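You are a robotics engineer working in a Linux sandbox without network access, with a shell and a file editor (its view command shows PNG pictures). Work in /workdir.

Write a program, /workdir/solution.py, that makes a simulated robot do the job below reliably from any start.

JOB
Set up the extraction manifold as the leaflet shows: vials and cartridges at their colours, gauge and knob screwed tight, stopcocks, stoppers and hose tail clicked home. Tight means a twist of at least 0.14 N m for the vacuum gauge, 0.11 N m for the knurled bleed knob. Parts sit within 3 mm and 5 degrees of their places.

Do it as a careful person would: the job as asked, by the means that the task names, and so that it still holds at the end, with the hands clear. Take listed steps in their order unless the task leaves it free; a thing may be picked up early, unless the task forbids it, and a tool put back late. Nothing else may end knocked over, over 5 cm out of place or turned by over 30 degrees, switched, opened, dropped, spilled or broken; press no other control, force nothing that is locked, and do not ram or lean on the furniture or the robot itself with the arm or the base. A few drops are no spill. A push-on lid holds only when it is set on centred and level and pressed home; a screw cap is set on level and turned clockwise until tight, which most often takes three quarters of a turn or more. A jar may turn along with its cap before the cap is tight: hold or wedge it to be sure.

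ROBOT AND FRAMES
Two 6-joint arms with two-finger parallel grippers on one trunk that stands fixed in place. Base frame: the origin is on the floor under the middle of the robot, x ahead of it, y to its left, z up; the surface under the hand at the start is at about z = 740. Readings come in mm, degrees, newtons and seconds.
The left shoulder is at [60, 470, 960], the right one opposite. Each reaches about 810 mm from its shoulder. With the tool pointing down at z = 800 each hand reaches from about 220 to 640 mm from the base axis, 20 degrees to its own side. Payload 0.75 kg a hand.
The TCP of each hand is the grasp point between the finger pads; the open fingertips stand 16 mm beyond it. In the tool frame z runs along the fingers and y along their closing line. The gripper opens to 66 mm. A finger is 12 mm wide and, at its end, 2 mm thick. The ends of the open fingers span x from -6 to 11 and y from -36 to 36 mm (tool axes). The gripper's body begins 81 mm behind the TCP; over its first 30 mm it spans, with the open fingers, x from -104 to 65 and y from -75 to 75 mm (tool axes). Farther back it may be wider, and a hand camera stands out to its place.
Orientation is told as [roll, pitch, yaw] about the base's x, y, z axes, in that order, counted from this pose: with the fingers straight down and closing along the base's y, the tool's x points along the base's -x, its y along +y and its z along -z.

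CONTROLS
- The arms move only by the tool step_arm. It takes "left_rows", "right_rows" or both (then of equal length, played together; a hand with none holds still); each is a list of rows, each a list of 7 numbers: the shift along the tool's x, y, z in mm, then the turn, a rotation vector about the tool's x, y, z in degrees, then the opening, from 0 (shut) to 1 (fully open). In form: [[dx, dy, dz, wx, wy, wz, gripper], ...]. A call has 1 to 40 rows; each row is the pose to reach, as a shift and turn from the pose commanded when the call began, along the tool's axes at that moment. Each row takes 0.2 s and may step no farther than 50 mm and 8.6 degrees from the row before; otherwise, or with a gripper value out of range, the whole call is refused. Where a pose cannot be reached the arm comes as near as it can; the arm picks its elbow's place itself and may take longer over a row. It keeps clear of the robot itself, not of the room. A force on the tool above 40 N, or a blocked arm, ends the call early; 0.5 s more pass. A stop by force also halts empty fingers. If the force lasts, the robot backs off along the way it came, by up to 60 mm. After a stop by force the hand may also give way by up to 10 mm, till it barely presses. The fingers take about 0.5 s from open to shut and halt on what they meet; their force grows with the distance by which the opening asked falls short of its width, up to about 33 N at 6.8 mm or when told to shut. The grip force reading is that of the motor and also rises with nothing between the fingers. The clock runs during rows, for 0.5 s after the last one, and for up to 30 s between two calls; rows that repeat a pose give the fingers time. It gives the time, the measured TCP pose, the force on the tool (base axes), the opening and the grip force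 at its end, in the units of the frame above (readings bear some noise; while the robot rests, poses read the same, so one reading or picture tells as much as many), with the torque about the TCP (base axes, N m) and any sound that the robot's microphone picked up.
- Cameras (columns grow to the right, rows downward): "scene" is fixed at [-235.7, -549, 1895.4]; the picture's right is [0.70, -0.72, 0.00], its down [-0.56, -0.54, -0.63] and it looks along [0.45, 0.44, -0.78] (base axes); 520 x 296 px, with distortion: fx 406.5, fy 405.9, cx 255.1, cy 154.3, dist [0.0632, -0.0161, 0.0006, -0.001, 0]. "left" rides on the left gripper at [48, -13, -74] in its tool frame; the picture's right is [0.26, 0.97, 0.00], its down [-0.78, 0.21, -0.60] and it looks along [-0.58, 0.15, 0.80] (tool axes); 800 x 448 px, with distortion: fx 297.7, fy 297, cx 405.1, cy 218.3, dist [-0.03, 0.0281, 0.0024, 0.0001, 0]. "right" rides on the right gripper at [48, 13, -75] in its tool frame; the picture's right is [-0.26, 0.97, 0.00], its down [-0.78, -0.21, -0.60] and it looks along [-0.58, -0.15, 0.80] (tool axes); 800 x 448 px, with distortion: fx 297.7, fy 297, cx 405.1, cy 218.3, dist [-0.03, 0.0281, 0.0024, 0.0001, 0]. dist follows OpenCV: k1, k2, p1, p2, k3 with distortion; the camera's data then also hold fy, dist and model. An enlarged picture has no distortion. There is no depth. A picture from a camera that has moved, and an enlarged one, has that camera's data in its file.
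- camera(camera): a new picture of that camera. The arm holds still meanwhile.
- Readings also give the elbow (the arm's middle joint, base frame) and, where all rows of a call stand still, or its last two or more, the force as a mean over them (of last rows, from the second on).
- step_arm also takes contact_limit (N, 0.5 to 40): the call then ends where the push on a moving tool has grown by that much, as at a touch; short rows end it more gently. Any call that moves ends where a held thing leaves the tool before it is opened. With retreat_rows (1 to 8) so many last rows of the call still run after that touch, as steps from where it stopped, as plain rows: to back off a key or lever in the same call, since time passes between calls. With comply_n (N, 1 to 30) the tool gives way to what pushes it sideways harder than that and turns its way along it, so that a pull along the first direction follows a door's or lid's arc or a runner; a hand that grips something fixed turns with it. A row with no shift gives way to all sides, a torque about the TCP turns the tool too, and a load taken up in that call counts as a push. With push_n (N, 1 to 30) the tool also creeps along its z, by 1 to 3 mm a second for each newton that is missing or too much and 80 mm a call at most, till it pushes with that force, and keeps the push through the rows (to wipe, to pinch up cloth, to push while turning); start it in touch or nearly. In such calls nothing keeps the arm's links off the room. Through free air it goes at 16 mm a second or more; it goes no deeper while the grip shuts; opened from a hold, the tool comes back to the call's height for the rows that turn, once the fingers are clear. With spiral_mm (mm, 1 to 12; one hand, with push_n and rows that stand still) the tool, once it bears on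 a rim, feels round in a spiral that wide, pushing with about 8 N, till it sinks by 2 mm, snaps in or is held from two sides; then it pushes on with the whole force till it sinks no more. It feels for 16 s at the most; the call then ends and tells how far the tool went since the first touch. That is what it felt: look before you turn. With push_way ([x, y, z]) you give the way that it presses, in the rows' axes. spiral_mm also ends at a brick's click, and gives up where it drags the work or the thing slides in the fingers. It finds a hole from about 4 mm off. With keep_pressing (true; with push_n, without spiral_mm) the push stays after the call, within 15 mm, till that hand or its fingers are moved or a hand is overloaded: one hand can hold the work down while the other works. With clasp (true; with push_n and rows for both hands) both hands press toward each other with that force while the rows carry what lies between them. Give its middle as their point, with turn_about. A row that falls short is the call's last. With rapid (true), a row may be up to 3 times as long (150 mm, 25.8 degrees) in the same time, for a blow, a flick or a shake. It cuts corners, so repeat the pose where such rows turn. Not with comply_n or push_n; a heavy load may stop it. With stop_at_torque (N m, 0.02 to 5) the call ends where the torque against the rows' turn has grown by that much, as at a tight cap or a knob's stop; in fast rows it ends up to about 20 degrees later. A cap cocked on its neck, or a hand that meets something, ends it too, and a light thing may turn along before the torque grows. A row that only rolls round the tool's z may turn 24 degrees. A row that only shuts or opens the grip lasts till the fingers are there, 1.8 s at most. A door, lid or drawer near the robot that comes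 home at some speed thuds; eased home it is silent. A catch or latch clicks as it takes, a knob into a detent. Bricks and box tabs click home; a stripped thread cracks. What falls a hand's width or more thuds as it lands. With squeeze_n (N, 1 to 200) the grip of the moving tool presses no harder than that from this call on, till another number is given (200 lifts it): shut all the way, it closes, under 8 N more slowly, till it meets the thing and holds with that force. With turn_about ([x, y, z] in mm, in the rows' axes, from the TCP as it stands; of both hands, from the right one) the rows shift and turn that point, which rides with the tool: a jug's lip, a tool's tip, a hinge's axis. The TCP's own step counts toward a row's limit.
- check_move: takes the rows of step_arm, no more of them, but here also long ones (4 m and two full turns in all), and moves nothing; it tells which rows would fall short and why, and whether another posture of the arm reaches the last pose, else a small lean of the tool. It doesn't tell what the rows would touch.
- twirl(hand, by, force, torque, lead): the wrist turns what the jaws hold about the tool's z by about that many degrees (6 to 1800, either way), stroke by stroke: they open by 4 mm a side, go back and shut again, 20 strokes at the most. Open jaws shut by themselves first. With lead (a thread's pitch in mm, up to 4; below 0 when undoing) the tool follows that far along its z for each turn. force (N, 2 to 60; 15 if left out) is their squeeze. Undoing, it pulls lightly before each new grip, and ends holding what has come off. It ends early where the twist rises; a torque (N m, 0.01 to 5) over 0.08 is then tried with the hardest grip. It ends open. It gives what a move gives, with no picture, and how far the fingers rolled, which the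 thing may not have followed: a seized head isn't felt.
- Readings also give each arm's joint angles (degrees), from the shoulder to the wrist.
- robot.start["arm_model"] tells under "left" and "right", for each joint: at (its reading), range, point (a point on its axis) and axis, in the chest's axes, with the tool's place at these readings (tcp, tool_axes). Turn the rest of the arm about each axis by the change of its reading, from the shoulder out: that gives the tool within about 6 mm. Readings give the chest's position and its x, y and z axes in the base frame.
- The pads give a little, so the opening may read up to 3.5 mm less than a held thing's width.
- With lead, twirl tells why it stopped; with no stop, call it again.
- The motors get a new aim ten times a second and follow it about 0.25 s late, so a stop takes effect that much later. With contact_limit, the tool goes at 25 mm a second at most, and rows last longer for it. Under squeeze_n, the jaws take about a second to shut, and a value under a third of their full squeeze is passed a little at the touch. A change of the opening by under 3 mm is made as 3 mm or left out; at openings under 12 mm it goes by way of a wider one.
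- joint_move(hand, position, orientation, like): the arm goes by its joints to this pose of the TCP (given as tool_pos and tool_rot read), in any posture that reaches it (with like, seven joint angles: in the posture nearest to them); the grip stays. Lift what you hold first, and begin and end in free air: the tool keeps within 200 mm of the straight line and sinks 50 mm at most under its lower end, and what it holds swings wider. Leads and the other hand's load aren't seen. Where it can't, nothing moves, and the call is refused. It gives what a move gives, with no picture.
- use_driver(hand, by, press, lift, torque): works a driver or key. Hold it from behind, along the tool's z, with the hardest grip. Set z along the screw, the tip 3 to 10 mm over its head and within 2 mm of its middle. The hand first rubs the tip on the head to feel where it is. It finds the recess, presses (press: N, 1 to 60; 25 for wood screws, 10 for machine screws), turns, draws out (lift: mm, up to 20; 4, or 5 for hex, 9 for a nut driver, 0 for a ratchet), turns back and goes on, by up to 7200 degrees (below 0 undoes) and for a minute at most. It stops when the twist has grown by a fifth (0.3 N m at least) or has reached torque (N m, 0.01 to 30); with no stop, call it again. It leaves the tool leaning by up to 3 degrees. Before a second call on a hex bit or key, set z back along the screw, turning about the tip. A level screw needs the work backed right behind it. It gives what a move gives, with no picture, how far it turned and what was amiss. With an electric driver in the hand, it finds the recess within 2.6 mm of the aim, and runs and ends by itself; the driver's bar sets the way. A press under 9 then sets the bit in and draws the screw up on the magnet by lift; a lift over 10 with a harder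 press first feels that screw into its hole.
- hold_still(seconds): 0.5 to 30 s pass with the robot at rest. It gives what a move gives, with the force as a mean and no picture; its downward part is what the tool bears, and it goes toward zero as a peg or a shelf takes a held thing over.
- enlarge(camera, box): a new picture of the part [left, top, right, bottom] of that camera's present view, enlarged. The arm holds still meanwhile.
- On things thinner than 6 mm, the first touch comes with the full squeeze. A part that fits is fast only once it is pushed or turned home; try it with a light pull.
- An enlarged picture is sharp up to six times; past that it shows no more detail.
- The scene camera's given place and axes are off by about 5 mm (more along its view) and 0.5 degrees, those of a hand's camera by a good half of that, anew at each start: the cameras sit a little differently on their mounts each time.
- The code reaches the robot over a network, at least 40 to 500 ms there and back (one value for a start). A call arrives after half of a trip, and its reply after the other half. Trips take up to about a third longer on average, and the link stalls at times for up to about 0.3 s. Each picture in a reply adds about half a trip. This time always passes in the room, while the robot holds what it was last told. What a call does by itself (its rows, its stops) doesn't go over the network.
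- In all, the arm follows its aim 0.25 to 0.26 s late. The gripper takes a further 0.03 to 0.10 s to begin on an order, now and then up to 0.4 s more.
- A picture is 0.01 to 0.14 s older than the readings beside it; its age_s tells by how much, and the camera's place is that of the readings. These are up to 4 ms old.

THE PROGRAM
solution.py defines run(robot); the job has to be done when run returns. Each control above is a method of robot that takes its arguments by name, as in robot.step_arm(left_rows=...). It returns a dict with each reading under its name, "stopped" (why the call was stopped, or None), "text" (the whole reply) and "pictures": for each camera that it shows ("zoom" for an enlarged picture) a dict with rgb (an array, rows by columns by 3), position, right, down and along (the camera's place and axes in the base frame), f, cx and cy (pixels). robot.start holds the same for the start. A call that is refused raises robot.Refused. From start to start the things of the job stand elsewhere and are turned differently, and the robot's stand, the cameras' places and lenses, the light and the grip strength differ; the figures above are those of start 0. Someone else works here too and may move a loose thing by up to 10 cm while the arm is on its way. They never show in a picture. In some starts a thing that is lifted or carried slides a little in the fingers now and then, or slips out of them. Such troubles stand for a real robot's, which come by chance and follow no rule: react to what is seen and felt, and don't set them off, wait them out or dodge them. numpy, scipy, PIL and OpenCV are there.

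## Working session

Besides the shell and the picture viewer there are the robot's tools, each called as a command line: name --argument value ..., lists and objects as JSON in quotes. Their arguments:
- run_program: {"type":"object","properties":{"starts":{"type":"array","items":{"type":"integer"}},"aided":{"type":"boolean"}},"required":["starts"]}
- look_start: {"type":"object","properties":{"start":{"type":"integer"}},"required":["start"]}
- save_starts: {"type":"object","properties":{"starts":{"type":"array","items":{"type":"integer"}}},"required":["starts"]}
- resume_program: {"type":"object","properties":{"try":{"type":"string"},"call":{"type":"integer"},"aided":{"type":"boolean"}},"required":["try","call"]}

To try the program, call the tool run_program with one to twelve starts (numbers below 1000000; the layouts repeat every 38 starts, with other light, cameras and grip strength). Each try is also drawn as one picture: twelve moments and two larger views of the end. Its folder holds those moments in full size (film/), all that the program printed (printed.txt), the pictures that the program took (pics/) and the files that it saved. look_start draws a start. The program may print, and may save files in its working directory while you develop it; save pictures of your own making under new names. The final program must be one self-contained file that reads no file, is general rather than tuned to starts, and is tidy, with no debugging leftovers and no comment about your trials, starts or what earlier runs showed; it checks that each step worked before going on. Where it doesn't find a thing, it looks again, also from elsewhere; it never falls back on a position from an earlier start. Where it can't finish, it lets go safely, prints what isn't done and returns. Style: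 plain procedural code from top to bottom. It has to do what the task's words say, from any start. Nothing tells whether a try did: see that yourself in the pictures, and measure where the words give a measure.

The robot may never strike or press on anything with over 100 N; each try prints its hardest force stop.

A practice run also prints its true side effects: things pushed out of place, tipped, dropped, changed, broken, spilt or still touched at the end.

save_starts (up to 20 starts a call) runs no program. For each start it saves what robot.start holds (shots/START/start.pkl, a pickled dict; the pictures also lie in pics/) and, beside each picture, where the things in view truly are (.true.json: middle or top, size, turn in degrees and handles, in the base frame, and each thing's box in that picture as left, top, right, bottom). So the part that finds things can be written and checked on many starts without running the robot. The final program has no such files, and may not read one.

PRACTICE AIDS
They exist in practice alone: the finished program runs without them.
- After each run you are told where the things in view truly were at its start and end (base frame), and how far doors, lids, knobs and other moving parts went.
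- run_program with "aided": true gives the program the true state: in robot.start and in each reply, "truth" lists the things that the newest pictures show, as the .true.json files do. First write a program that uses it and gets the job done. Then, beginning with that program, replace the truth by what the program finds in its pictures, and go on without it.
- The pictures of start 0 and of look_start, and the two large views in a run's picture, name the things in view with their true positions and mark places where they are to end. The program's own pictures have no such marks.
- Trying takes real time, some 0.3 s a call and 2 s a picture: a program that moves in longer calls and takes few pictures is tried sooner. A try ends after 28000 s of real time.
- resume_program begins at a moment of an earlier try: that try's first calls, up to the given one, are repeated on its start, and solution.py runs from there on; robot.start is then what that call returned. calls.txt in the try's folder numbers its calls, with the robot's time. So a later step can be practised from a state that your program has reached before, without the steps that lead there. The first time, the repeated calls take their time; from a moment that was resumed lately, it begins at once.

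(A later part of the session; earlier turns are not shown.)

run_program --starts '[254,255,257,258,260,261,263,244,249,228,232,240]' --aided false

```text
start 254: the program ran to its end; ended at 2328 s after 1143 calls; force stops 0; side effects: none; picture: runs/045_start254/film.png
truly, at the start (base frame, mm): glass manifold chamber middle [479.0, 268.0, 797.0], turned -127.0 degrees; vial carrier middle [276.0, 606.0, 788.0], turned -93.0 degrees; manifold cover middle [633.0, 641.0, 772.0], turned 27.0 degrees; red collection vial middle [464.0, 629.0, 786.0], turned -128.0 degrees; red extraction cartridge middle [591.0, 10.0, 752.0], turned 97.0 degrees; yellow collection vial middle [417.0, 827.0, 786.0], turned 115.0 degrees; yellow extraction cartridge middle [601.0, -166.0, 782.0], turned 17.0 degrees; green collection vial middle [298.0, 440.0, 786.0], turned -105.0 degrees; green extraction cartridge middle [602.0, 37.0, 783.0], turned -150.0 degrees; blue collection vial middle [401.0, 565.0, 786.0], turned 163.0 degrees; blue extraction cartridge middle [640.0, -23.0, 757.0], turned -91.0 degrees; stopcock middle [441.0, 11.0, 769.0], turned -90.0 degrees; stopcock middle [441.0, -33.0, 769.0], turned -90.0 degrees; stopcock middle [441.0, -77.0, 769.0], turned -90.0 degrees; stopcock middle [461.0, -194.0, 745.0], turned 176.0 degrees; port stopper middle [385.0, 11.0, 763.0], turned -90.0 degrees
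truly, at the end (base frame, mm): glass manifold chamber middle [477.0, 269.0, 797.0], turned -128.0 degrees; vial carrier middle [508.0, 312.0, 796.0], turned -128.0 degrees; manifold cover middle [510.0, 312.0, 863.0], turned -128.0 degrees; red extraction cartridge middle [562.0, 378.0, 942.0], turned -109.0 degrees; yellow extraction cartridge middle [535.0, 343.0, 942.0], turned 117.0 degrees; green extraction cartridge middle [486.0, 280.0, 942.0], turned -149.0 degrees; blue extraction cartridge middle [459.0, 245.0, 942.0], turned -58.0 degrees; stopcock middle [559.0, 381.0, 890.0], turned -128.0 degrees; stopcock middle [483.0, 282.0, 890.0], turned -126.0 degrees; stopcock middle [456.0, 248.0, 890.0], turned -129.0 degrees; port stopper middle [501.0, 241.0, 884.0], turned 36.0 degrees; port stopper middle [577.0, 339.0, 884.0], turned 7.0 degrees; vacuum gauge middle [422.0, 152.0, 799.0], turned -13.0 degrees; hose tail middle [358.0, 166.0, 799.0], turned -150.0 degrees
Trying again, since the gauge has not stayed where it was put.
The manifold is set up.

start 255: the program ran to its end; ended at 2182 s after 999 calls; force stops 0; side effects: none; picture: runs/045_start255/film.png
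truly, at the start (base frame, mm): glass manifold chamber middle [423.0, 57.0, 797.0], turned 113.0 degrees; vial carrier middle [279.0, 389.0, 788.0], turned -89.0 degrees; manifold cover middle [636.0, 449.0, 772.0], turned -97.0 degrees; red collection vial middle [522.0, 327.0, 786.0], turned -81.0 degrees; red extraction cartridge middle [608.0, -240.0, 782.0], turned -106.0 degrees; yellow collection vial middle [477.0, 499.0, 786.0], turned 74.0 degrees; yellow extraction cartridge middle [682.0, -214.0, 782.0], turned 161.0 degrees; green collection vial middle [404.0, 334.0, 786.0], turned -80.0 degrees; green extraction cartridge middle [600.0, -191.0, 752.0], turned 80.0 degrees; blue collection vial middle [382.0, 463.0, 786.0], turned 67.0 degrees; blue extraction cartridge middle [505.0, -277.0, 790.0], turned -90.0 degrees; stopcock middle [441.0, -189.0, 769.0], turned -90.0 degrees; stopcock middle [441.0, -233.0, 769.0], turned -90.0 degrees; stopcock middle [441.0, -277.0, 769.0], turned -90.0 degrees; stopcock middle [546.0, -391.0, 745.0], turned -9.0 degrees; port stopper middle [406.0, -150.0, 746.0], turned -180.0 degrees
truly, at the end (base frame, mm): glass manifold chamber middle [420.0, 59.0, 797.0], turned 113.0 degrees; manifold cover middle [441.0, 9.0, 863.0], turned 113.0 degrees; red extraction cartridge middle [473.0, -69.0, 942.0], turned 18.0 degrees; green extraction cartridge middle [425.0, 45.0, 942.0], turned 83.0 degrees; blue extraction cartridge middle [408.0, 86.0, 942.0], turned 166.0 degrees; stopcock middle [477.0, -67.0, 890.0], turned 111.0 degrees; stopcock middle [412.0, 87.0, 890.0], turned 111.0 degrees; port stopper middle [384.0, 52.0, 884.0], turned -152.0 degrees; knurled bleed knob middle [407.0, 171.0, 792.0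], turned -28.0 degrees; hose tail middle [389.0, 213.0, 799.0], turned 48.0 degrees
The manifold is set up.

start 257: the program ran to its end; ended at 2287 s after 1169 calls; force stops 0; side effects: none; picture: runs/045_start257/film.png
truly, at the start (base frame, mm): glass manifold chamber middle [481.0, 173.0, 797.0], turned -89.0 degrees; vial carrier middle [271.0, 516.0, 788.0], turned -94.0 degrees; manifold cover middle [691.0, 552.0, 772.0], turned -3.0 degrees; red collection vial middle [373.0, 390.0, 786.0], turned 139.0 degrees; red extraction cartridge middle [505.0, -133.0, 790.0], turned -90.0 degrees; yellow collection vial middle [439.0, 615.0, 786.0], turned 72.0 degrees; yellow extraction cartridge middle [598.0, -229.0, 752.0], turned -93.0 degrees; green collection vial middle [361.0, 253.0, 786.0], turned -83.0 degrees; green extraction cartridge middle [505.0, -38.0, 782.0], turned 79.0 degrees; blue collection vial middle [479.0, 428.0, 786.0], turned -65.0 degrees; blue extraction cartridge middle [619.0, -105.0, 782.0], turned -42.0 degrees; stopcock middle [441.0, -89.0, 769.0], turned -90.0 degrees; stopcock middle [441.0, -133.0, 769.0], turned -90.0 degrees; stopcock middle [441.0, -177.0, 769.0], turned -90.0 degrees; stopcock middle [496.0, -275.0, 745.0], turned -85.0 degrees; port stopper middle [377.0, 83.0, 746.0], turned 83.0 degrees
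truly, at the end (base frame, mm): glass manifold chamber middle [459.0, 192.0, 797.0], turned -94.0 degrees; vial carrier middle [463.0, 247.0, 796.0], turned -94.0 degrees; manifold cover middle [462.0, 247.0, 863.0], turned -94.0 degrees; red collection vial middle [468.0, 331.0, 798.0], turned -102.0 degrees; red extraction cartridge middle [468.0, 331.0, 942.0], turned -6.0 degrees; yellow extraction cartridge middle [465.0, 287.0, 942.0], turned -143.0 degrees; green extraction cartridge middle [459.0, 207.0, 942.0], turned 13.0 degrees; blue extraction cartridge middle [456.0, 163.0, 942.0], turned -114.0 degrees; stopcock middle [452.0, 164.0, 890.0], turned -93.0 degrees; stopcock middle [455.0, 207.0, 890.0], turned -94.0 degrees; stopcock middle [461.0, 287.0, 890.0], turned -94.0 degrees; stopcock middle [464.0, 331.0, 890.0], turned -94.0 degrees; port stopper middle [502.0, 306.0, 884.0], turned -21.0 degrees; port stopper middle [493.0, 183.0, 884.0], turned 43.0 degrees; vacuum gauge middle [477.0, 65.0, 799.0], turned 117.0 degrees; knurled bleed knob middle [419.0, 87.0, 792.0], turned 42.0 degrees
The manifold is set up.

start 258: the program ran to its end; ended at 2591 s after 1300 calls; force stops 1, the hardest at 40 N; side effects: none; picture: runs/045_start258/film.png
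truly, at the start (base frame, mm): glass manifold chamber middle [542.0, 192.0, 797.0], turned -82.0 degrees; vial carrier middle [338.0, 483.0, 788.0], turned -88.0 degrees; manifold cover middle [598.0, 540.0, 772.0], turned -101.0 degrees; red collection vial middle [455.0, 484.0, 786.0], turned -14.0 degrees; red extraction cartridge middle [555.0, -133.0, 790.0], turned -90.0 degrees; yellow collection vial middle [425.0, 603.0, 786.0], turned -9.0 degrees; yellow extraction cartridge middle [562.0, -299.0, 782.0], turned 50.0 degrees; green collection vial middle [394.0, 301.0, 786.0], turned 9.0 degrees; green extraction cartridge middle [582.0, -23.0, 752.0], turned -5.0 degrees; blue collection vial middle [485.0, 562.0, 786.0], turned 34.0 degrees; blue extraction cartridge middle [615.0, -184.0, 782.0], turned -85.0 degrees; stopcock middle [491.0, -41.0, 745.0], turned 163.0 degrees; stopcock middle [491.0, -133.0, 769.0], turned -90.0 degrees; stopcock middle [491.0, -177.0, 769.0], turned -90.0 degrees; stopcock middle [491.0, -221.0, 769.0], turned -90.0 degrees; port stopper middle [407.0, -8.0, 746.0], turned 177.0 degrees
truly, at the end (base frame, mm): glass manifold chamber middle [519.0, 211.0, 797.0], turned -103.0 degrees; vial carrier middle [530.0, 265.0, 796.0], turned -103.0 degrees; manifold cover middle [531.0, 265.0, 863.0], turned -103.0 degrees; red extraction cartridge middle [549.0, 346.0, 942.0], turned -151.0 degrees; yellow extraction cartridge middle [540.0, 304.0, 942.0], turned -117.0 degrees; green extraction cartridge middle [522.0, 226.0, 942.0], turned -126.0 degrees; blue collection vial middle [512.0, 183.0, 798.0], turned -1.0 degrees; blue extraction cartridge middle [512.0, 183.0, 942.0], turned -155.0 degrees; stopcock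 middle [546.0, 347.0, 890.0], turned -102.0 degrees; stopcock middle [508.0, 184.0, 890.0], turned -103.0 degrees; stopcock middle [536.0, 305.0, 890.0], turned -103.0 degrees; stopcock middle [518.0, 227.0, 890.0], turned -103.0 degrees; port stopper middle [580.0, 317.0, 884.0], turned 42.0 degrees; port stopper middle [552.0, 196.0, 884.0], turned -13.0 degrees; vacuum gauge middle [518.0, 82.0, 799.0], turned 2.0 degrees; knurled bleed knob middle [463.0, 113.0, 792.0], turned -159.0 degrees
The manifold is set up.

start 260: the program ran to its end; ended at 2198 s after 935 calls; force stops 0; side effects: none; picture: runs/045_start260/film.png
truly, at the start (base frame, mm): glass manifold chamber middle [469.0, 236.0, 797.0], turned -98.0 degrees; vial carrier middle [276.0, 648.0, 788.0], turned -92.0 degrees; manifold cover middle [584.0, 584.0, 772.0], turned 95.0 degrees; red collection vial middle [324.0, 480.0, 786.0], turned -23.0 degrees; red extraction cartridge middle [505.0, -33.0, 790.0], turned -90.0 degrees; yellow collection vial middle [446.0, 674.0, 786.0], turned 139.0 degrees; yellow extraction cartridge middle [505.0, -205.0, 782.0], turned -77.0 degrees; green collection vial middle [428.0, 500.0, 786.0], turned 147.0 degrees; green extraction cartridge middle [601.0, 122.0, 782.0], turned 99.0 degrees; blue collection vial middle [390.0, 611.0, 786.0], turned -20.0 degrees; blue extraction cartridge middle [670.0, -64.0, 782.0], turned 130.0 degrees; stopcock middle [441.0, 11.0, 769.0], turned -90.0 degrees; stopcock middle [441.0, -33.0, 769.0], turned -90.0 degrees; stopcock middle [441.0, -77.0, 769.0], turned -90.0 degrees; stopcock middle [374.0, -179.0, 745.0], turned 161.0 degrees; port stopper middle [385.0, 11.0, 763.0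], turned -90.0 degrees
truly, at the end (base frame, mm): glass manifold chamber middle [467.0, 236.0, 797.0], turned -98.0 degrees; vial carrier middle [474.0, 291.0, 796.0], turned -98.0 degrees; manifold cover middle [475.0, 290.0, 863.0], turned -99.0 degrees; red extraction cartridge middle [487.0, 373.0, 942.0], turned -158.0 degrees; yellow extraction cartridge middle [481.0, 330.0, 942.0], turned 175.0 degrees; green extraction cartridge middle [469.0, 251.0, 942.0], turned 97.0 degrees; blue collection vial middle [462.0, 208.0, 798.0], turned 3.0 degrees; blue extraction cartridge middle [462.0, 207.0, 942.0], turned 163.0 degrees; stopcock middle [477.0, 330.0, 890.0], turned -96.0 degrees; stopcock middle [458.0, 208.0, 890.0], turned -98.0 degrees; stopcock middle [465.0, 251.0, 890.0], turned -98.0 degrees; stopcock middle [483.0, 374.0, 890.0], turned -100.0 degrees; port stopper middle [520.0, 346.0, 884.0], turned 125.0 degrees; port stopper middle [501.0, 223.0, 884.0], turned -55.0 degrees; vacuum gauge middle [477.0, 108.0, 799.0], turned -8.0 degrees; knurled bleed knob middle [420.0, 134.0, 792.0], turned 33.0 degrees
Trying again, since the stopcock sits badly in the fingers.
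The manifold is set up.

start 261: the program ran to its end; ended at 2221 s after 1047 calls; force stops 0; side effects: none; picture: runs/045_start261/film.png
truly, at the start (base frame, mm): glass manifold chamber middle [414.0, 142.0, 797.0], turned 128.0 degrees; vial carrier middle [257.0, 555.0, 788.0], turned -100.0 degrees; manifold cover middle [525.0, 577.0, 772.0], turned 168.0 degrees; red collection vial middle [545.0, 379.0, 786.0], turned 58.0 degrees; red extraction cartridge middle [455.0, -133.0, 790.0], turned -90.0 degrees; yellow collection vial middle [364.0, 618.0, 786.0], turned -81.0 degrees; yellow extraction cartridge middle [434.0, -336.0, 782.0], turned -61.0 degrees; green collection vial middle [384.0, 405.0, 786.0], turned 160.0 degrees; green extraction cartridge middle [529.0, -105.0, 782.0], turned 175.0 degrees; blue collection vial middle [391.0, 464.0, 786.0], turned -65.0 degrees; blue extraction cartridge middle [598.0, -54.0, 782.0], turned -151.0 degrees; stopcock middle [391.0, -89.0, 769.0], turned -90.0 degrees; stopcock middle [391.0, -133.0, 769.0], turned -90.0 degrees; stopcock middle [391.0, -177.0, 769.0], turned -90.0 degrees; stopcock middle [231.0, -259.0, 745.0], turned 73.0 degrees; port stopper middle [335.0, -89.0, 763.0], turned -90.0 degrees
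truly, at the end (base frame, mm): glass manifold chamber middle [407.0, 145.0, 797.0], turned 130.0 degrees; manifold cover middle [442.0, 103.0, 863.0], turned 130.0 degrees; red extraction cartridge middle [496.0, 39.0, 942.0], turned -16.0 degrees; yellow extraction cartridge middle [467.0, 73.0, 942.0], turned -178.0 degrees; green extraction cartridge middle [416.0, 134.0, 942.0], turned 140.0 degrees; blue extraction cartridge middle [387.0, 168.0, 942.0], turned -21.0 degrees; stopcock middle [499.0, 42.0, 890.0], turned 131.0 degrees; stopcock middle [390.0, 170.0, 890.0], turned 131.0 degrees; port stopper middle [374.0, 127.0, 884.0], turned -54.0 degrees; port stopper middle [454.0, 33.0, 884.0], turned 61.0 degrees; vacuum gauge middle [305.0, 224.0, 799.0], turned 73.0 degrees; knurled bleed knob middle [362.0, 249.0, 792.0], turned -107.0 degrees; hose tail middle [333.0, 284.0, 799.0], turned 79.0 degrees
Trying again, since the stopcock has not clicked home.
The manifold is set up.

start 263: the program ran to its end; ended at 2163 s after 1069 calls; force stops 0; side effects: none; picture: runs/045_start263/film.png
truly, at the start (base frame, mm): glass manifold chamber middle [441.0, 262.0, 797.0], turned 90.0 degrees; vial carrier middle [283.0, 639.0, 788.0], turned -95.0 degrees; manifold cover middle [631.0, 689.0, 772.0], turned -73.0 degrees; red collection vial middle [399.0, 507.0, 786.0], turned 64.0 degrees; red extraction cartridge middle [505.0, -33.0, 790.0], turned -90.0 degrees; yellow collection vial middle [395.0, 739.0, 786.0], turned 105.0 degrees; yellow extraction cartridge middle [496.0, -209.0, 752.0], turned -166.0 degrees; green collection vial middle [470.0, 543.0, 786.0], turned 131.0 degrees; green extraction cartridge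 middle [586.0, 136.0, 782.0], turned -62.0 degrees; blue collection vial middle [458.0, 684.0, 786.0], turned -59.0 degrees; blue extraction cartridge middle [646.0, -48.0, 782.0], turned 175.0 degrees; stopcock middle [298.0, 176.0, 745.0], turned 107.0 degrees; stopcock middle [441.0, -33.0, 769.0], turned -90.0 degrees; stopcock middle [441.0, -77.0, 769.0], turned -90.0 degrees; stopcock middle [423.0, -186.0, 745.0], turned 73.0 degrees; port stopper middle [385.0, 11.0, 763.0], turned -90.0 degrees
truly, at the end (base frame, mm): glass manifold chamber middle [438.0, 262.0, 797.0], turned 91.0 degrees; vial carrier middle [439.0, 207.0, 796.0], turned 92.0 degrees; manifold cover middle [439.0, 208.0, 863.0], turned 92.0 degrees; red collection vial middle [441.0, 123.0, 798.0], turned -53.0 degrees; red extraction cartridge middle [442.0, 124.0, 942.0], turned -128.0 degrees; yellow collection vial middle [440.0, 167.0, 798.0], turned -125.0 degrees; yellow extraction cartridge middle [440.0, 168.0, 942.0], turned 89.0 degrees; green collection vial middle [438.0, 248.0, 798.0], turned -113.0 degrees; green extraction cartridge middle [438.0, 248.0, 942.0], turned -27.0 degrees; blue collection vial middle [436.0, 291.0, 798.0], turned 110.0 degrees; blue extraction cartridge middle [437.0, 291.0, 942.0], turned -154.0 degrees; stopcock middle [441.0, 292.0, 890.0], turned 92.0 degrees; stopcock middle [444.0, 168.0, 890.0], turned 91.0 degrees; stopcock middle [445.0, 124.0, 890.0], turned 92.0 degrees; stopcock middle [442.0, 248.0, 890.0], turned 93.0 degrees; port stopper middle [401.0, 269.0, 884.0], turned -132.0 degrees
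Trying again, since the left hand was stopped: stopped in row 3 (left hand): the held thing left the tool; the commanded pose is now the measured one.
The manifold is set up.

start 244: the program ran to its end; ended at 2566 s after 1226 calls; force stops 0; side effects: none; picture: runs/045_start244/film.png
truly, at the start (base frame, mm): glass manifold chamber middle [391.0, 131.0, 797.0], turned -167.0 degrees; vial carrier middle [250.0, 460.0, 788.0], turned -90.0 degrees; manifold cover middle [507.0, 522.0, 772.0], turned -67.0 degrees; red collection vial middle [365.0, 317.0, 786.0], turned -91.0 degrees; red extraction cartridge middle [619.0, -71.0, 782.0], turned -39.0 degrees; yellow collection vial middle [248.0, 615.0, 786.0], turned 100.0 degrees; yellow extraction cartridge middle [532.0, -340.0, 782.0], turned -140.0 degrees; green collection vial middle [358.0, 367.0, 786.0], turned 175.0 degrees; green extraction cartridge middle [514.0, -51.0, 782.0], turned 147.0 degrees; blue collection vial middle [340.0, 540.0, 786.0], turned 104.0 degrees; blue extraction cartridge middle [515.0, -168.0, 782.0], turned 16.0 degrees; stopcock middle [498.0, -105.0, 745.0], turned -75.0 degrees; stopcock middle [391.0, -183.0, 769.0], turned -90.0 degrees; stopcock middle [391.0, -227.0, 769.0], turned -90.0 degrees; stopcock middle [342.0, -341.0, 745.0], turned -131.0 degrees; port stopper middle [335.0, -139.0, 763.0], turned -90.0 degrees
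truly, at the end (base frame, mm): glass manifold chamber middle [392.0, 130.0, 797.0], turned -167.0 degrees; vial carrier middle [443.0, 141.0, 796.0], turned -168.0 degrees; manifold cover middle [444.0, 141.0, 863.0], turned -167.0 degrees; red collection vial middle [524.0, 159.0, 798.0], turned 171.0 degrees; red extraction cartridge middle [525.0, 160.0, 942.0], turned 129.0 degrees; yellow collection vial middle [482.0, 148.0, 798.0], turned -54.0 degrees; yellow extraction cartridge middle [482.0, 150.0, 942.0], turned 3.0 degrees; green collection vial middle [404.0, 133.0, 798.0], turned -39.0 degrees; green extraction cartridge middle [404.0, 132.0, 942.0], turned -128.0 degrees; blue collection vial middle [361.0, 123.0, 798.0], turned 22.0 degrees; blue extraction cartridge middle [362.0, 122.0, 942.0], turned 75.0 degrees; stopcock middle [361.0, 126.0, 890.0], turned -168.0 degrees; stopcock middle [482.0, 154.0, 890.0], turned -169.0 degrees; stopcock middle [524.0, 164.0, 890.0], turned -167.0 degrees; stopcock middle [404.0, 136.0, 890.0], turned -166.0 degrees; port stopper middle [512.0, 120.0, 884.0], turned -64.0 degrees
Trying again, since the carrier does not sit in its place.
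Trying again, since the right arm was stopped on its way: stopped in row 7 (right hand): the held thing left the tool; the commanded pose is now the measured one.
Trying again, since the right hand was stopped: stopped in row 4 (right hand): the held thing left the tool; the commanded pose is now the measured one.
The manifold is set up.

start 249: the program ran to its end; ended at 3797 s after 1637 calls; force stops 2, the hardest at 40 N; side effects: none; picture: runs/045_start249/film.png
truly, at the start (base frame, mm): glass manifold chamber middle [552.0, 135.0, 797.0], turned -80.0 degrees; vial carrier middle [340.0, 420.0, 788.0], turned -94.0 degrees; manifold cover middle [736.0, 495.0, 772.0], turned 141.0 degrees; red collection vial middle [565.0, 407.0, 786.0], turned -102.0 degrees; red extraction cartridge middle [578.0, -81.0, 782.0], turned -41.0 degrees; yellow collection vial middle [556.0, 533.0, 786.0], turned -119.0 degrees; yellow extraction cartridge middle [630.0, -149.0, 782.0], turned -79.0 degrees; green collection vial middle [433.0, 303.0, 786.0], turned 59.0 degrees; green extraction cartridge middle [519.0, -78.0, 782.0], turned 95.0 degrees; blue collection vial middle [480.0, 462.0, 786.0], turned -147.0 degrees; blue extraction cartridge middle [555.0, -227.0, 790.0], turned -90.0 degrees; stopcock middle [491.0, -139.0, 769.0], turned -90.0 degrees; stopcock middle [491.0, -183.0, 769.0], turned -90.0 degrees; stopcock middle [491.0, -227.0, 769.0], turned -90.0 degrees; stopcock middle [469.0, -337.0, 745.0], turned 100.0 degrees; port stopper middle [425.0, -33.0, 746.0], turned 94.0 degrees
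truly, at the end (base frame, mm): glass manifold chamber middle [517.0, 147.0, 797.0], turned -95.0 degrees; vial carrier middle [520.0, 203.0, 796.0], turned -95.0 degrees; manifold cover middle [521.0, 201.0, 863.0], turned -95.0 degrees; red extraction cartridge middle [528.0, 284.0, 942.0], turned 51.0 degrees; yellow extraction cartridge middle [525.0, 240.0, 942.0], turned 2.0 degrees; green extraction cartridge middle [518.0, 161.0, 942.0], turned 31.0 degrees; blue extraction cartridge middle [514.0, 117.0, 942.0], turned -114.0 degrees; stopcock middle [510.0, 117.0, 890.0], turned -94.0 degrees; stopcock middle [521.0, 241.0, 890.0], turned -95.0 degrees; stopcock middle [524.0, 285.0, 890.0], turned -96.0 degrees; port stopper middle [552.0, 136.0, 884.0], turned -143.0 degrees; port stopper middle [562.0, 259.0, 884.0], turned 158.0 degrees; vacuum gauge middle [534.0, 19.0, 799.0], turned -175.0 degrees; knurled bleed knob middle [476.0, 42.0, 792.0], turned -102.0 degrees; hose tail middle [472.0, -3.0, 799.0], turned -48.0 degrees
Trying again, since the knob is not where it was.
Trying again, since the stopcock sits badly in the fingers.
The manifold is set up.

start 228: the program ran to its end; ended at 2190 s after 1059 calls; force stops 1, the hardest at 40 N; side effects: none; picture: runs/045_start228/film.png
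truly, at the start (base frame, mm): glass manifold chamber middle [436.0, 187.0, 797.0], turned 65.0 degrees; vial carrier middle [283.0, 522.0, 788.0], turned -91.0 degrees; manifold cover middle [618.0, 541.0, 772.0], turned -147.0 degrees; red collection vial middle [382.0, 501.0, 786.0], turned 145.0 degrees; red extraction cartridge middle [442.0, -133.0, 790.0], turned -95.0 degrees; yellow collection vial middle [409.0, 657.0, 786.0], turned 171.0 degrees; yellow extraction cartridge middle [667.0, -170.0, 782.0], turned 42.0 degrees; green collection vial middle [391.0, 412.0, 786.0], turned -88.0 degrees; green extraction cartridge middle [544.0, -97.0, 782.0], turned -31.0 degrees; blue collection vial middle [448.0, 540.0, 786.0], turned -27.0 degrees; blue extraction cartridge middle [535.0, -164.0, 782.0], turned -137.0 degrees; stopcock middle [382.0, -84.0, 769.0], turned -95.0 degrees; stopcock middle [378.0, -127.0, 769.0], turned -95.0 degrees; stopcock middle [375.0, -171.0, 769.0], turned -95.0 degrees; stopcock middle [556.0, -351.0, 745.0], turned -31.0 degrees; port stopper middle [326.0, -79.0, 763.0], turned -95.0 degrees
truly, at the end (base frame, mm): glass manifold chamber middle [435.0, 188.0, 797.0], turned 65.0 degrees; vial carrier middle [411.0, 138.0, 796.0], turned 65.0 degrees; manifold cover middle [412.0, 140.0, 863.0], turned 65.0 degrees; red collection vial middle [375.0, 62.0, 798.0], turned -24.0 degrees; red extraction cartridge middle [376.0, 63.0, 942.0], turned -59.0 degrees; yellow extraction cartridge middle [395.0, 103.0, 942.0], turned 124.0 degrees; green extraction cartridge middle [429.0, 176.0, 942.0], turned 80.0 degrees; blue extraction cartridge middle [448.0, 216.0, 942.0], turned 178.0 degrees; stopcock middle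 [432.0, 174.0, 890.0], turned 64.0 degrees; stopcock middle [398.0, 102.0, 890.0], turned 64.0 degrees; stopcock middle [380.0, 62.0, 890.0], turned 66.0 degrees; stopcock middle [451.0, 214.0, 890.0], turned 64.0 degrees; port stopper middle [353.0, 99.0, 884.0], turned -93.0 degrees; port stopper middle [406.0, 211.0, 884.0], turned 61.0 degrees; vacuum gauge middle [464.0, 314.0, 799.0], turned -177.0 degrees; knurled bleed knob middle [510.0, 272.0, 792.0], turned -79.0 degrees
Trying again, since the right hand was stopped: stopped in row 4 (right hand): the force on the tool passed its limit at 40 N (the readings are from after the stop); the commanded pose is now the measured one.
Trying again, since the carrier does not sit in its place.
The manifold is set up.

start 232: the program ran to its end; ended at 2226 s after 1108 calls; force stops 0; side effects: none; picture: runs/045_start232/film.png
truly, at the start (base frame, mm): glass manifold chamber middle [455.0, 171.0, 797.0], turned 97.0 degrees; vial carrier middle [271.0, 500.0, 788.0], turned -85.0 degrees; manifold cover middle [642.0, 546.0, 772.0], turned 13.0 degrees; red collection vial middle [423.0, 508.0, 786.0], turned -165.0 degrees; red extraction cartridge middle [505.0, -133.0, 790.0], turned -90.0 degrees; yellow collection vial middle [411.0, 678.0, 786.0], turned 178.0 degrees; yellow extraction cartridge middle [638.0, -208.0, 782.0], turned -132.0 degrees; green collection vial middle [460.0, 436.0, 786.0], turned 110.0 degrees; green extraction cartridge middle [482.0, -41.0, 782.0], turned 76.0 degrees; blue collection vial middle [447.0, 620.0, 786.0], turned 93.0 degrees; blue extraction cartridge middle [505.0, -177.0, 790.0], turned -90.0 degrees; stopcock middle [336.0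, 28.0, 745.0], turned 161.0 degrees; stopcock middle [441.0, -133.0, 769.0], turned -90.0 degrees; stopcock middle [441.0, -177.0, 769.0], turned -90.0 degrees; stopcock middle [441.0, -221.0, 769.0], turned -90.0 degrees; port stopper middle [385.0, -89.0, 763.0], turned -90.0 degrees
truly, at the end (base frame, mm): glass manifold chamber middle [450.0, 172.0, 797.0], turned 99.0 degrees; vial carrier middle [459.0, 117.0, 796.0], turned 99.0 degrees; manifold cover middle [457.0, 119.0, 863.0], turned 99.0 degrees; red collection vial middle [471.0, 35.0, 798.0], turned -12.0 degrees; red extraction cartridge middle [470.0, 35.0, 942.0], turned 1.0 degrees; yellow extraction cartridge middle [463.0, 79.0, 942.0], turned 174.0 degrees; green extraction cartridge middle [451.0, 158.0, 942.0], turned 44.0 degrees; blue extraction cartridge middle [445.0, 201.0, 942.0], turned -155.0 degrees; stopcock middle [449.0, 202.0, 890.0], turned 100.0 degrees; stopcock middle [474.0, 36.0, 890.0], turned 97.0 degrees; stopcock middle [467.0, 80.0, 890.0], turned 99.0 degrees; stopcock middle [455.0, 159.0, 890.0], turned 97.0 degrees; port stopper middle [412.0, 175.0, 884.0], turned -79.0 degrees; port stopper middle [431.0, 52.0, 884.0], turned 44.0 degrees; vacuum gauge middle [404.0, 293.0, 799.0], turned 87.0 degrees; hose tail middle [459.0, 329.0, 799.0], turned 4.0 degrees
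Trying again, since the hose tail is not where it was.
Trying again, since the knob is not where it was.
The manifold is set up.

start 240: the program ran to its end; ended at 2717 s after 1448 calls; force stops 1, the hardest at 46 N; side effects: none; picture: runs/045_start240/film.png
truly, at the start (base frame, mm): glass manifold chamber middle [406.0, 148.0, 797.0], turned -41.0 degrees; vial carrier middle [303.0, 444.0, 788.0], turned -75.0 degrees; manifold cover middle [554.0, 535.0, 772.0], turned -116.0 degrees; red collection vial middle [417.0, 468.0, 786.0], turned -99.0 degrees; red extraction cartridge middle [666.0, -161.0, 782.0], turned -32.0 degrees; yellow collection vial middle [363.0, 625.0, 786.0], turned -150.0 degrees; yellow extraction cartridge middle [654.0, -250.0, 782.0], turned 165.0 degrees; green collection vial middle [467.0, 370.0, 786.0], turned -164.0 degrees; green extraction cartridge middle [557.0, -61.0, 782.0], turned -83.0 degrees; blue collection vial middle [413.0, 529.0, 786.0], turned -155.0 degrees; blue extraction cartridge middle [480.0, -148.0, 790.0], turned -83.0 degrees; stopcock middle [406.0, -69.0, 769.0], turned -83.0 degrees; stopcock middle [411.0, -112.0, 769.0], turned -83.0 degrees; stopcock middle [417.0, -156.0, 769.0], turned -83.0 degrees; stopcock middle [492.0, -305.0, 745.0], turned -57.0 degrees; port stopper middle [351.0, -75.0, 763.0], turned -83.0 degrees
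truly, at the end (base frame, mm): glass manifold chamber middle [363.0, 175.0, 797.0], turned -38.0 degrees; vial carrier middle [317.0, 208.0, 796.0], turned -38.0 degrees; manifold cover middle [320.0, 208.0, 863.0], turned -38.0 degrees; red extraction cartridge middle [253.0, 259.0, 942.0], turned 124.0 degrees; yellow extraction cartridge middle [289.0, 233.0, 942.0], turned 110.0 degrees; green extraction cartridge middle [351.0, 184.0, 942.0], turned -63.0 degrees; blue extraction cartridge middle [386.0, 157.0, 942.0], turned -120.0 degrees; stopcock middle [286.0, 230.0, 890.0], turned -38.0 degrees; stopcock middle [251.0, 256.0, 890.0], turned -38.0 degrees; port stopper middle [391.0, 199.0, 884.0], turned 158.0 degrees; port stopper middle [293.0, 275.0, 884.0], turned 173.0 degrees; vacuum gauge middle [479.0, 120.0, 799.0], turned 42.0 degrees; knurled bleed knob middle [428.0, 84.0, 792.0], turned -16.0 degrees
Trying again, since the hose tail has not clicked home.
Trying again, since the fingers missed the knob.
Trying again, since the red vial does not go into its place.
Trying again, since the right arm cannot go straight there.
The manifold is set up.
```

```bash
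cd /workdir && ls runs/045_start240 runs/045_start240/film && cat tools/ends.py && cat runs/045_start240/printed.txt && head -5 runs/045_start240/calls.txt && grep -n -i "force\b.*limit\|stopped" runs/045_start240/calls.txt | head -20
```

```text
runs/045_start240:
calls.txt
film
film.png
pics
printed.txt
solution.py

runs/045_start240/film:
00_0s.png
01_58s.png
02_117s.png
03_271s.png
04_423s.png
05_653s.png
06_899s.png
07_1110s.png
08_1365s.png
09_1864s.png
10_2292s.png
11_2717s.png
import sys
from PIL import Image, ImageDraw
run=sys.argv[1]; ns=sys.argv[2:]
W,H=480,346
M=Image.new('RGB',(W*4,H*((len(ns)+3)//4)))
for i,n in enumerate(ns):
    im=Image.open(f'runs/{run}_start{n}/film.png').convert('RGB').crop((int(sys.argv[0]!='')*0,540,640,1000)).resize((W,H),Image.LANCZOS)
    ImageDraw.Draw(im).text((4,H-14),n,fill='red'); M.paste(im,((i%4)*W,(i//4)*H))
M.save('v/ends.png')
Trying again, since the hose tail has not clicked home.
Trying again, since the fingers missed the knob.
Trying again, since the red vial does not go into its place.
Trying again, since the right arm cannot go straight there.
The manifold is set up.
1 0.8 s joint_move
2 1.7 s joint_move
3 5.1 s step_arm
4 8.7 s step_arm
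5 10.8 s step_arm
```

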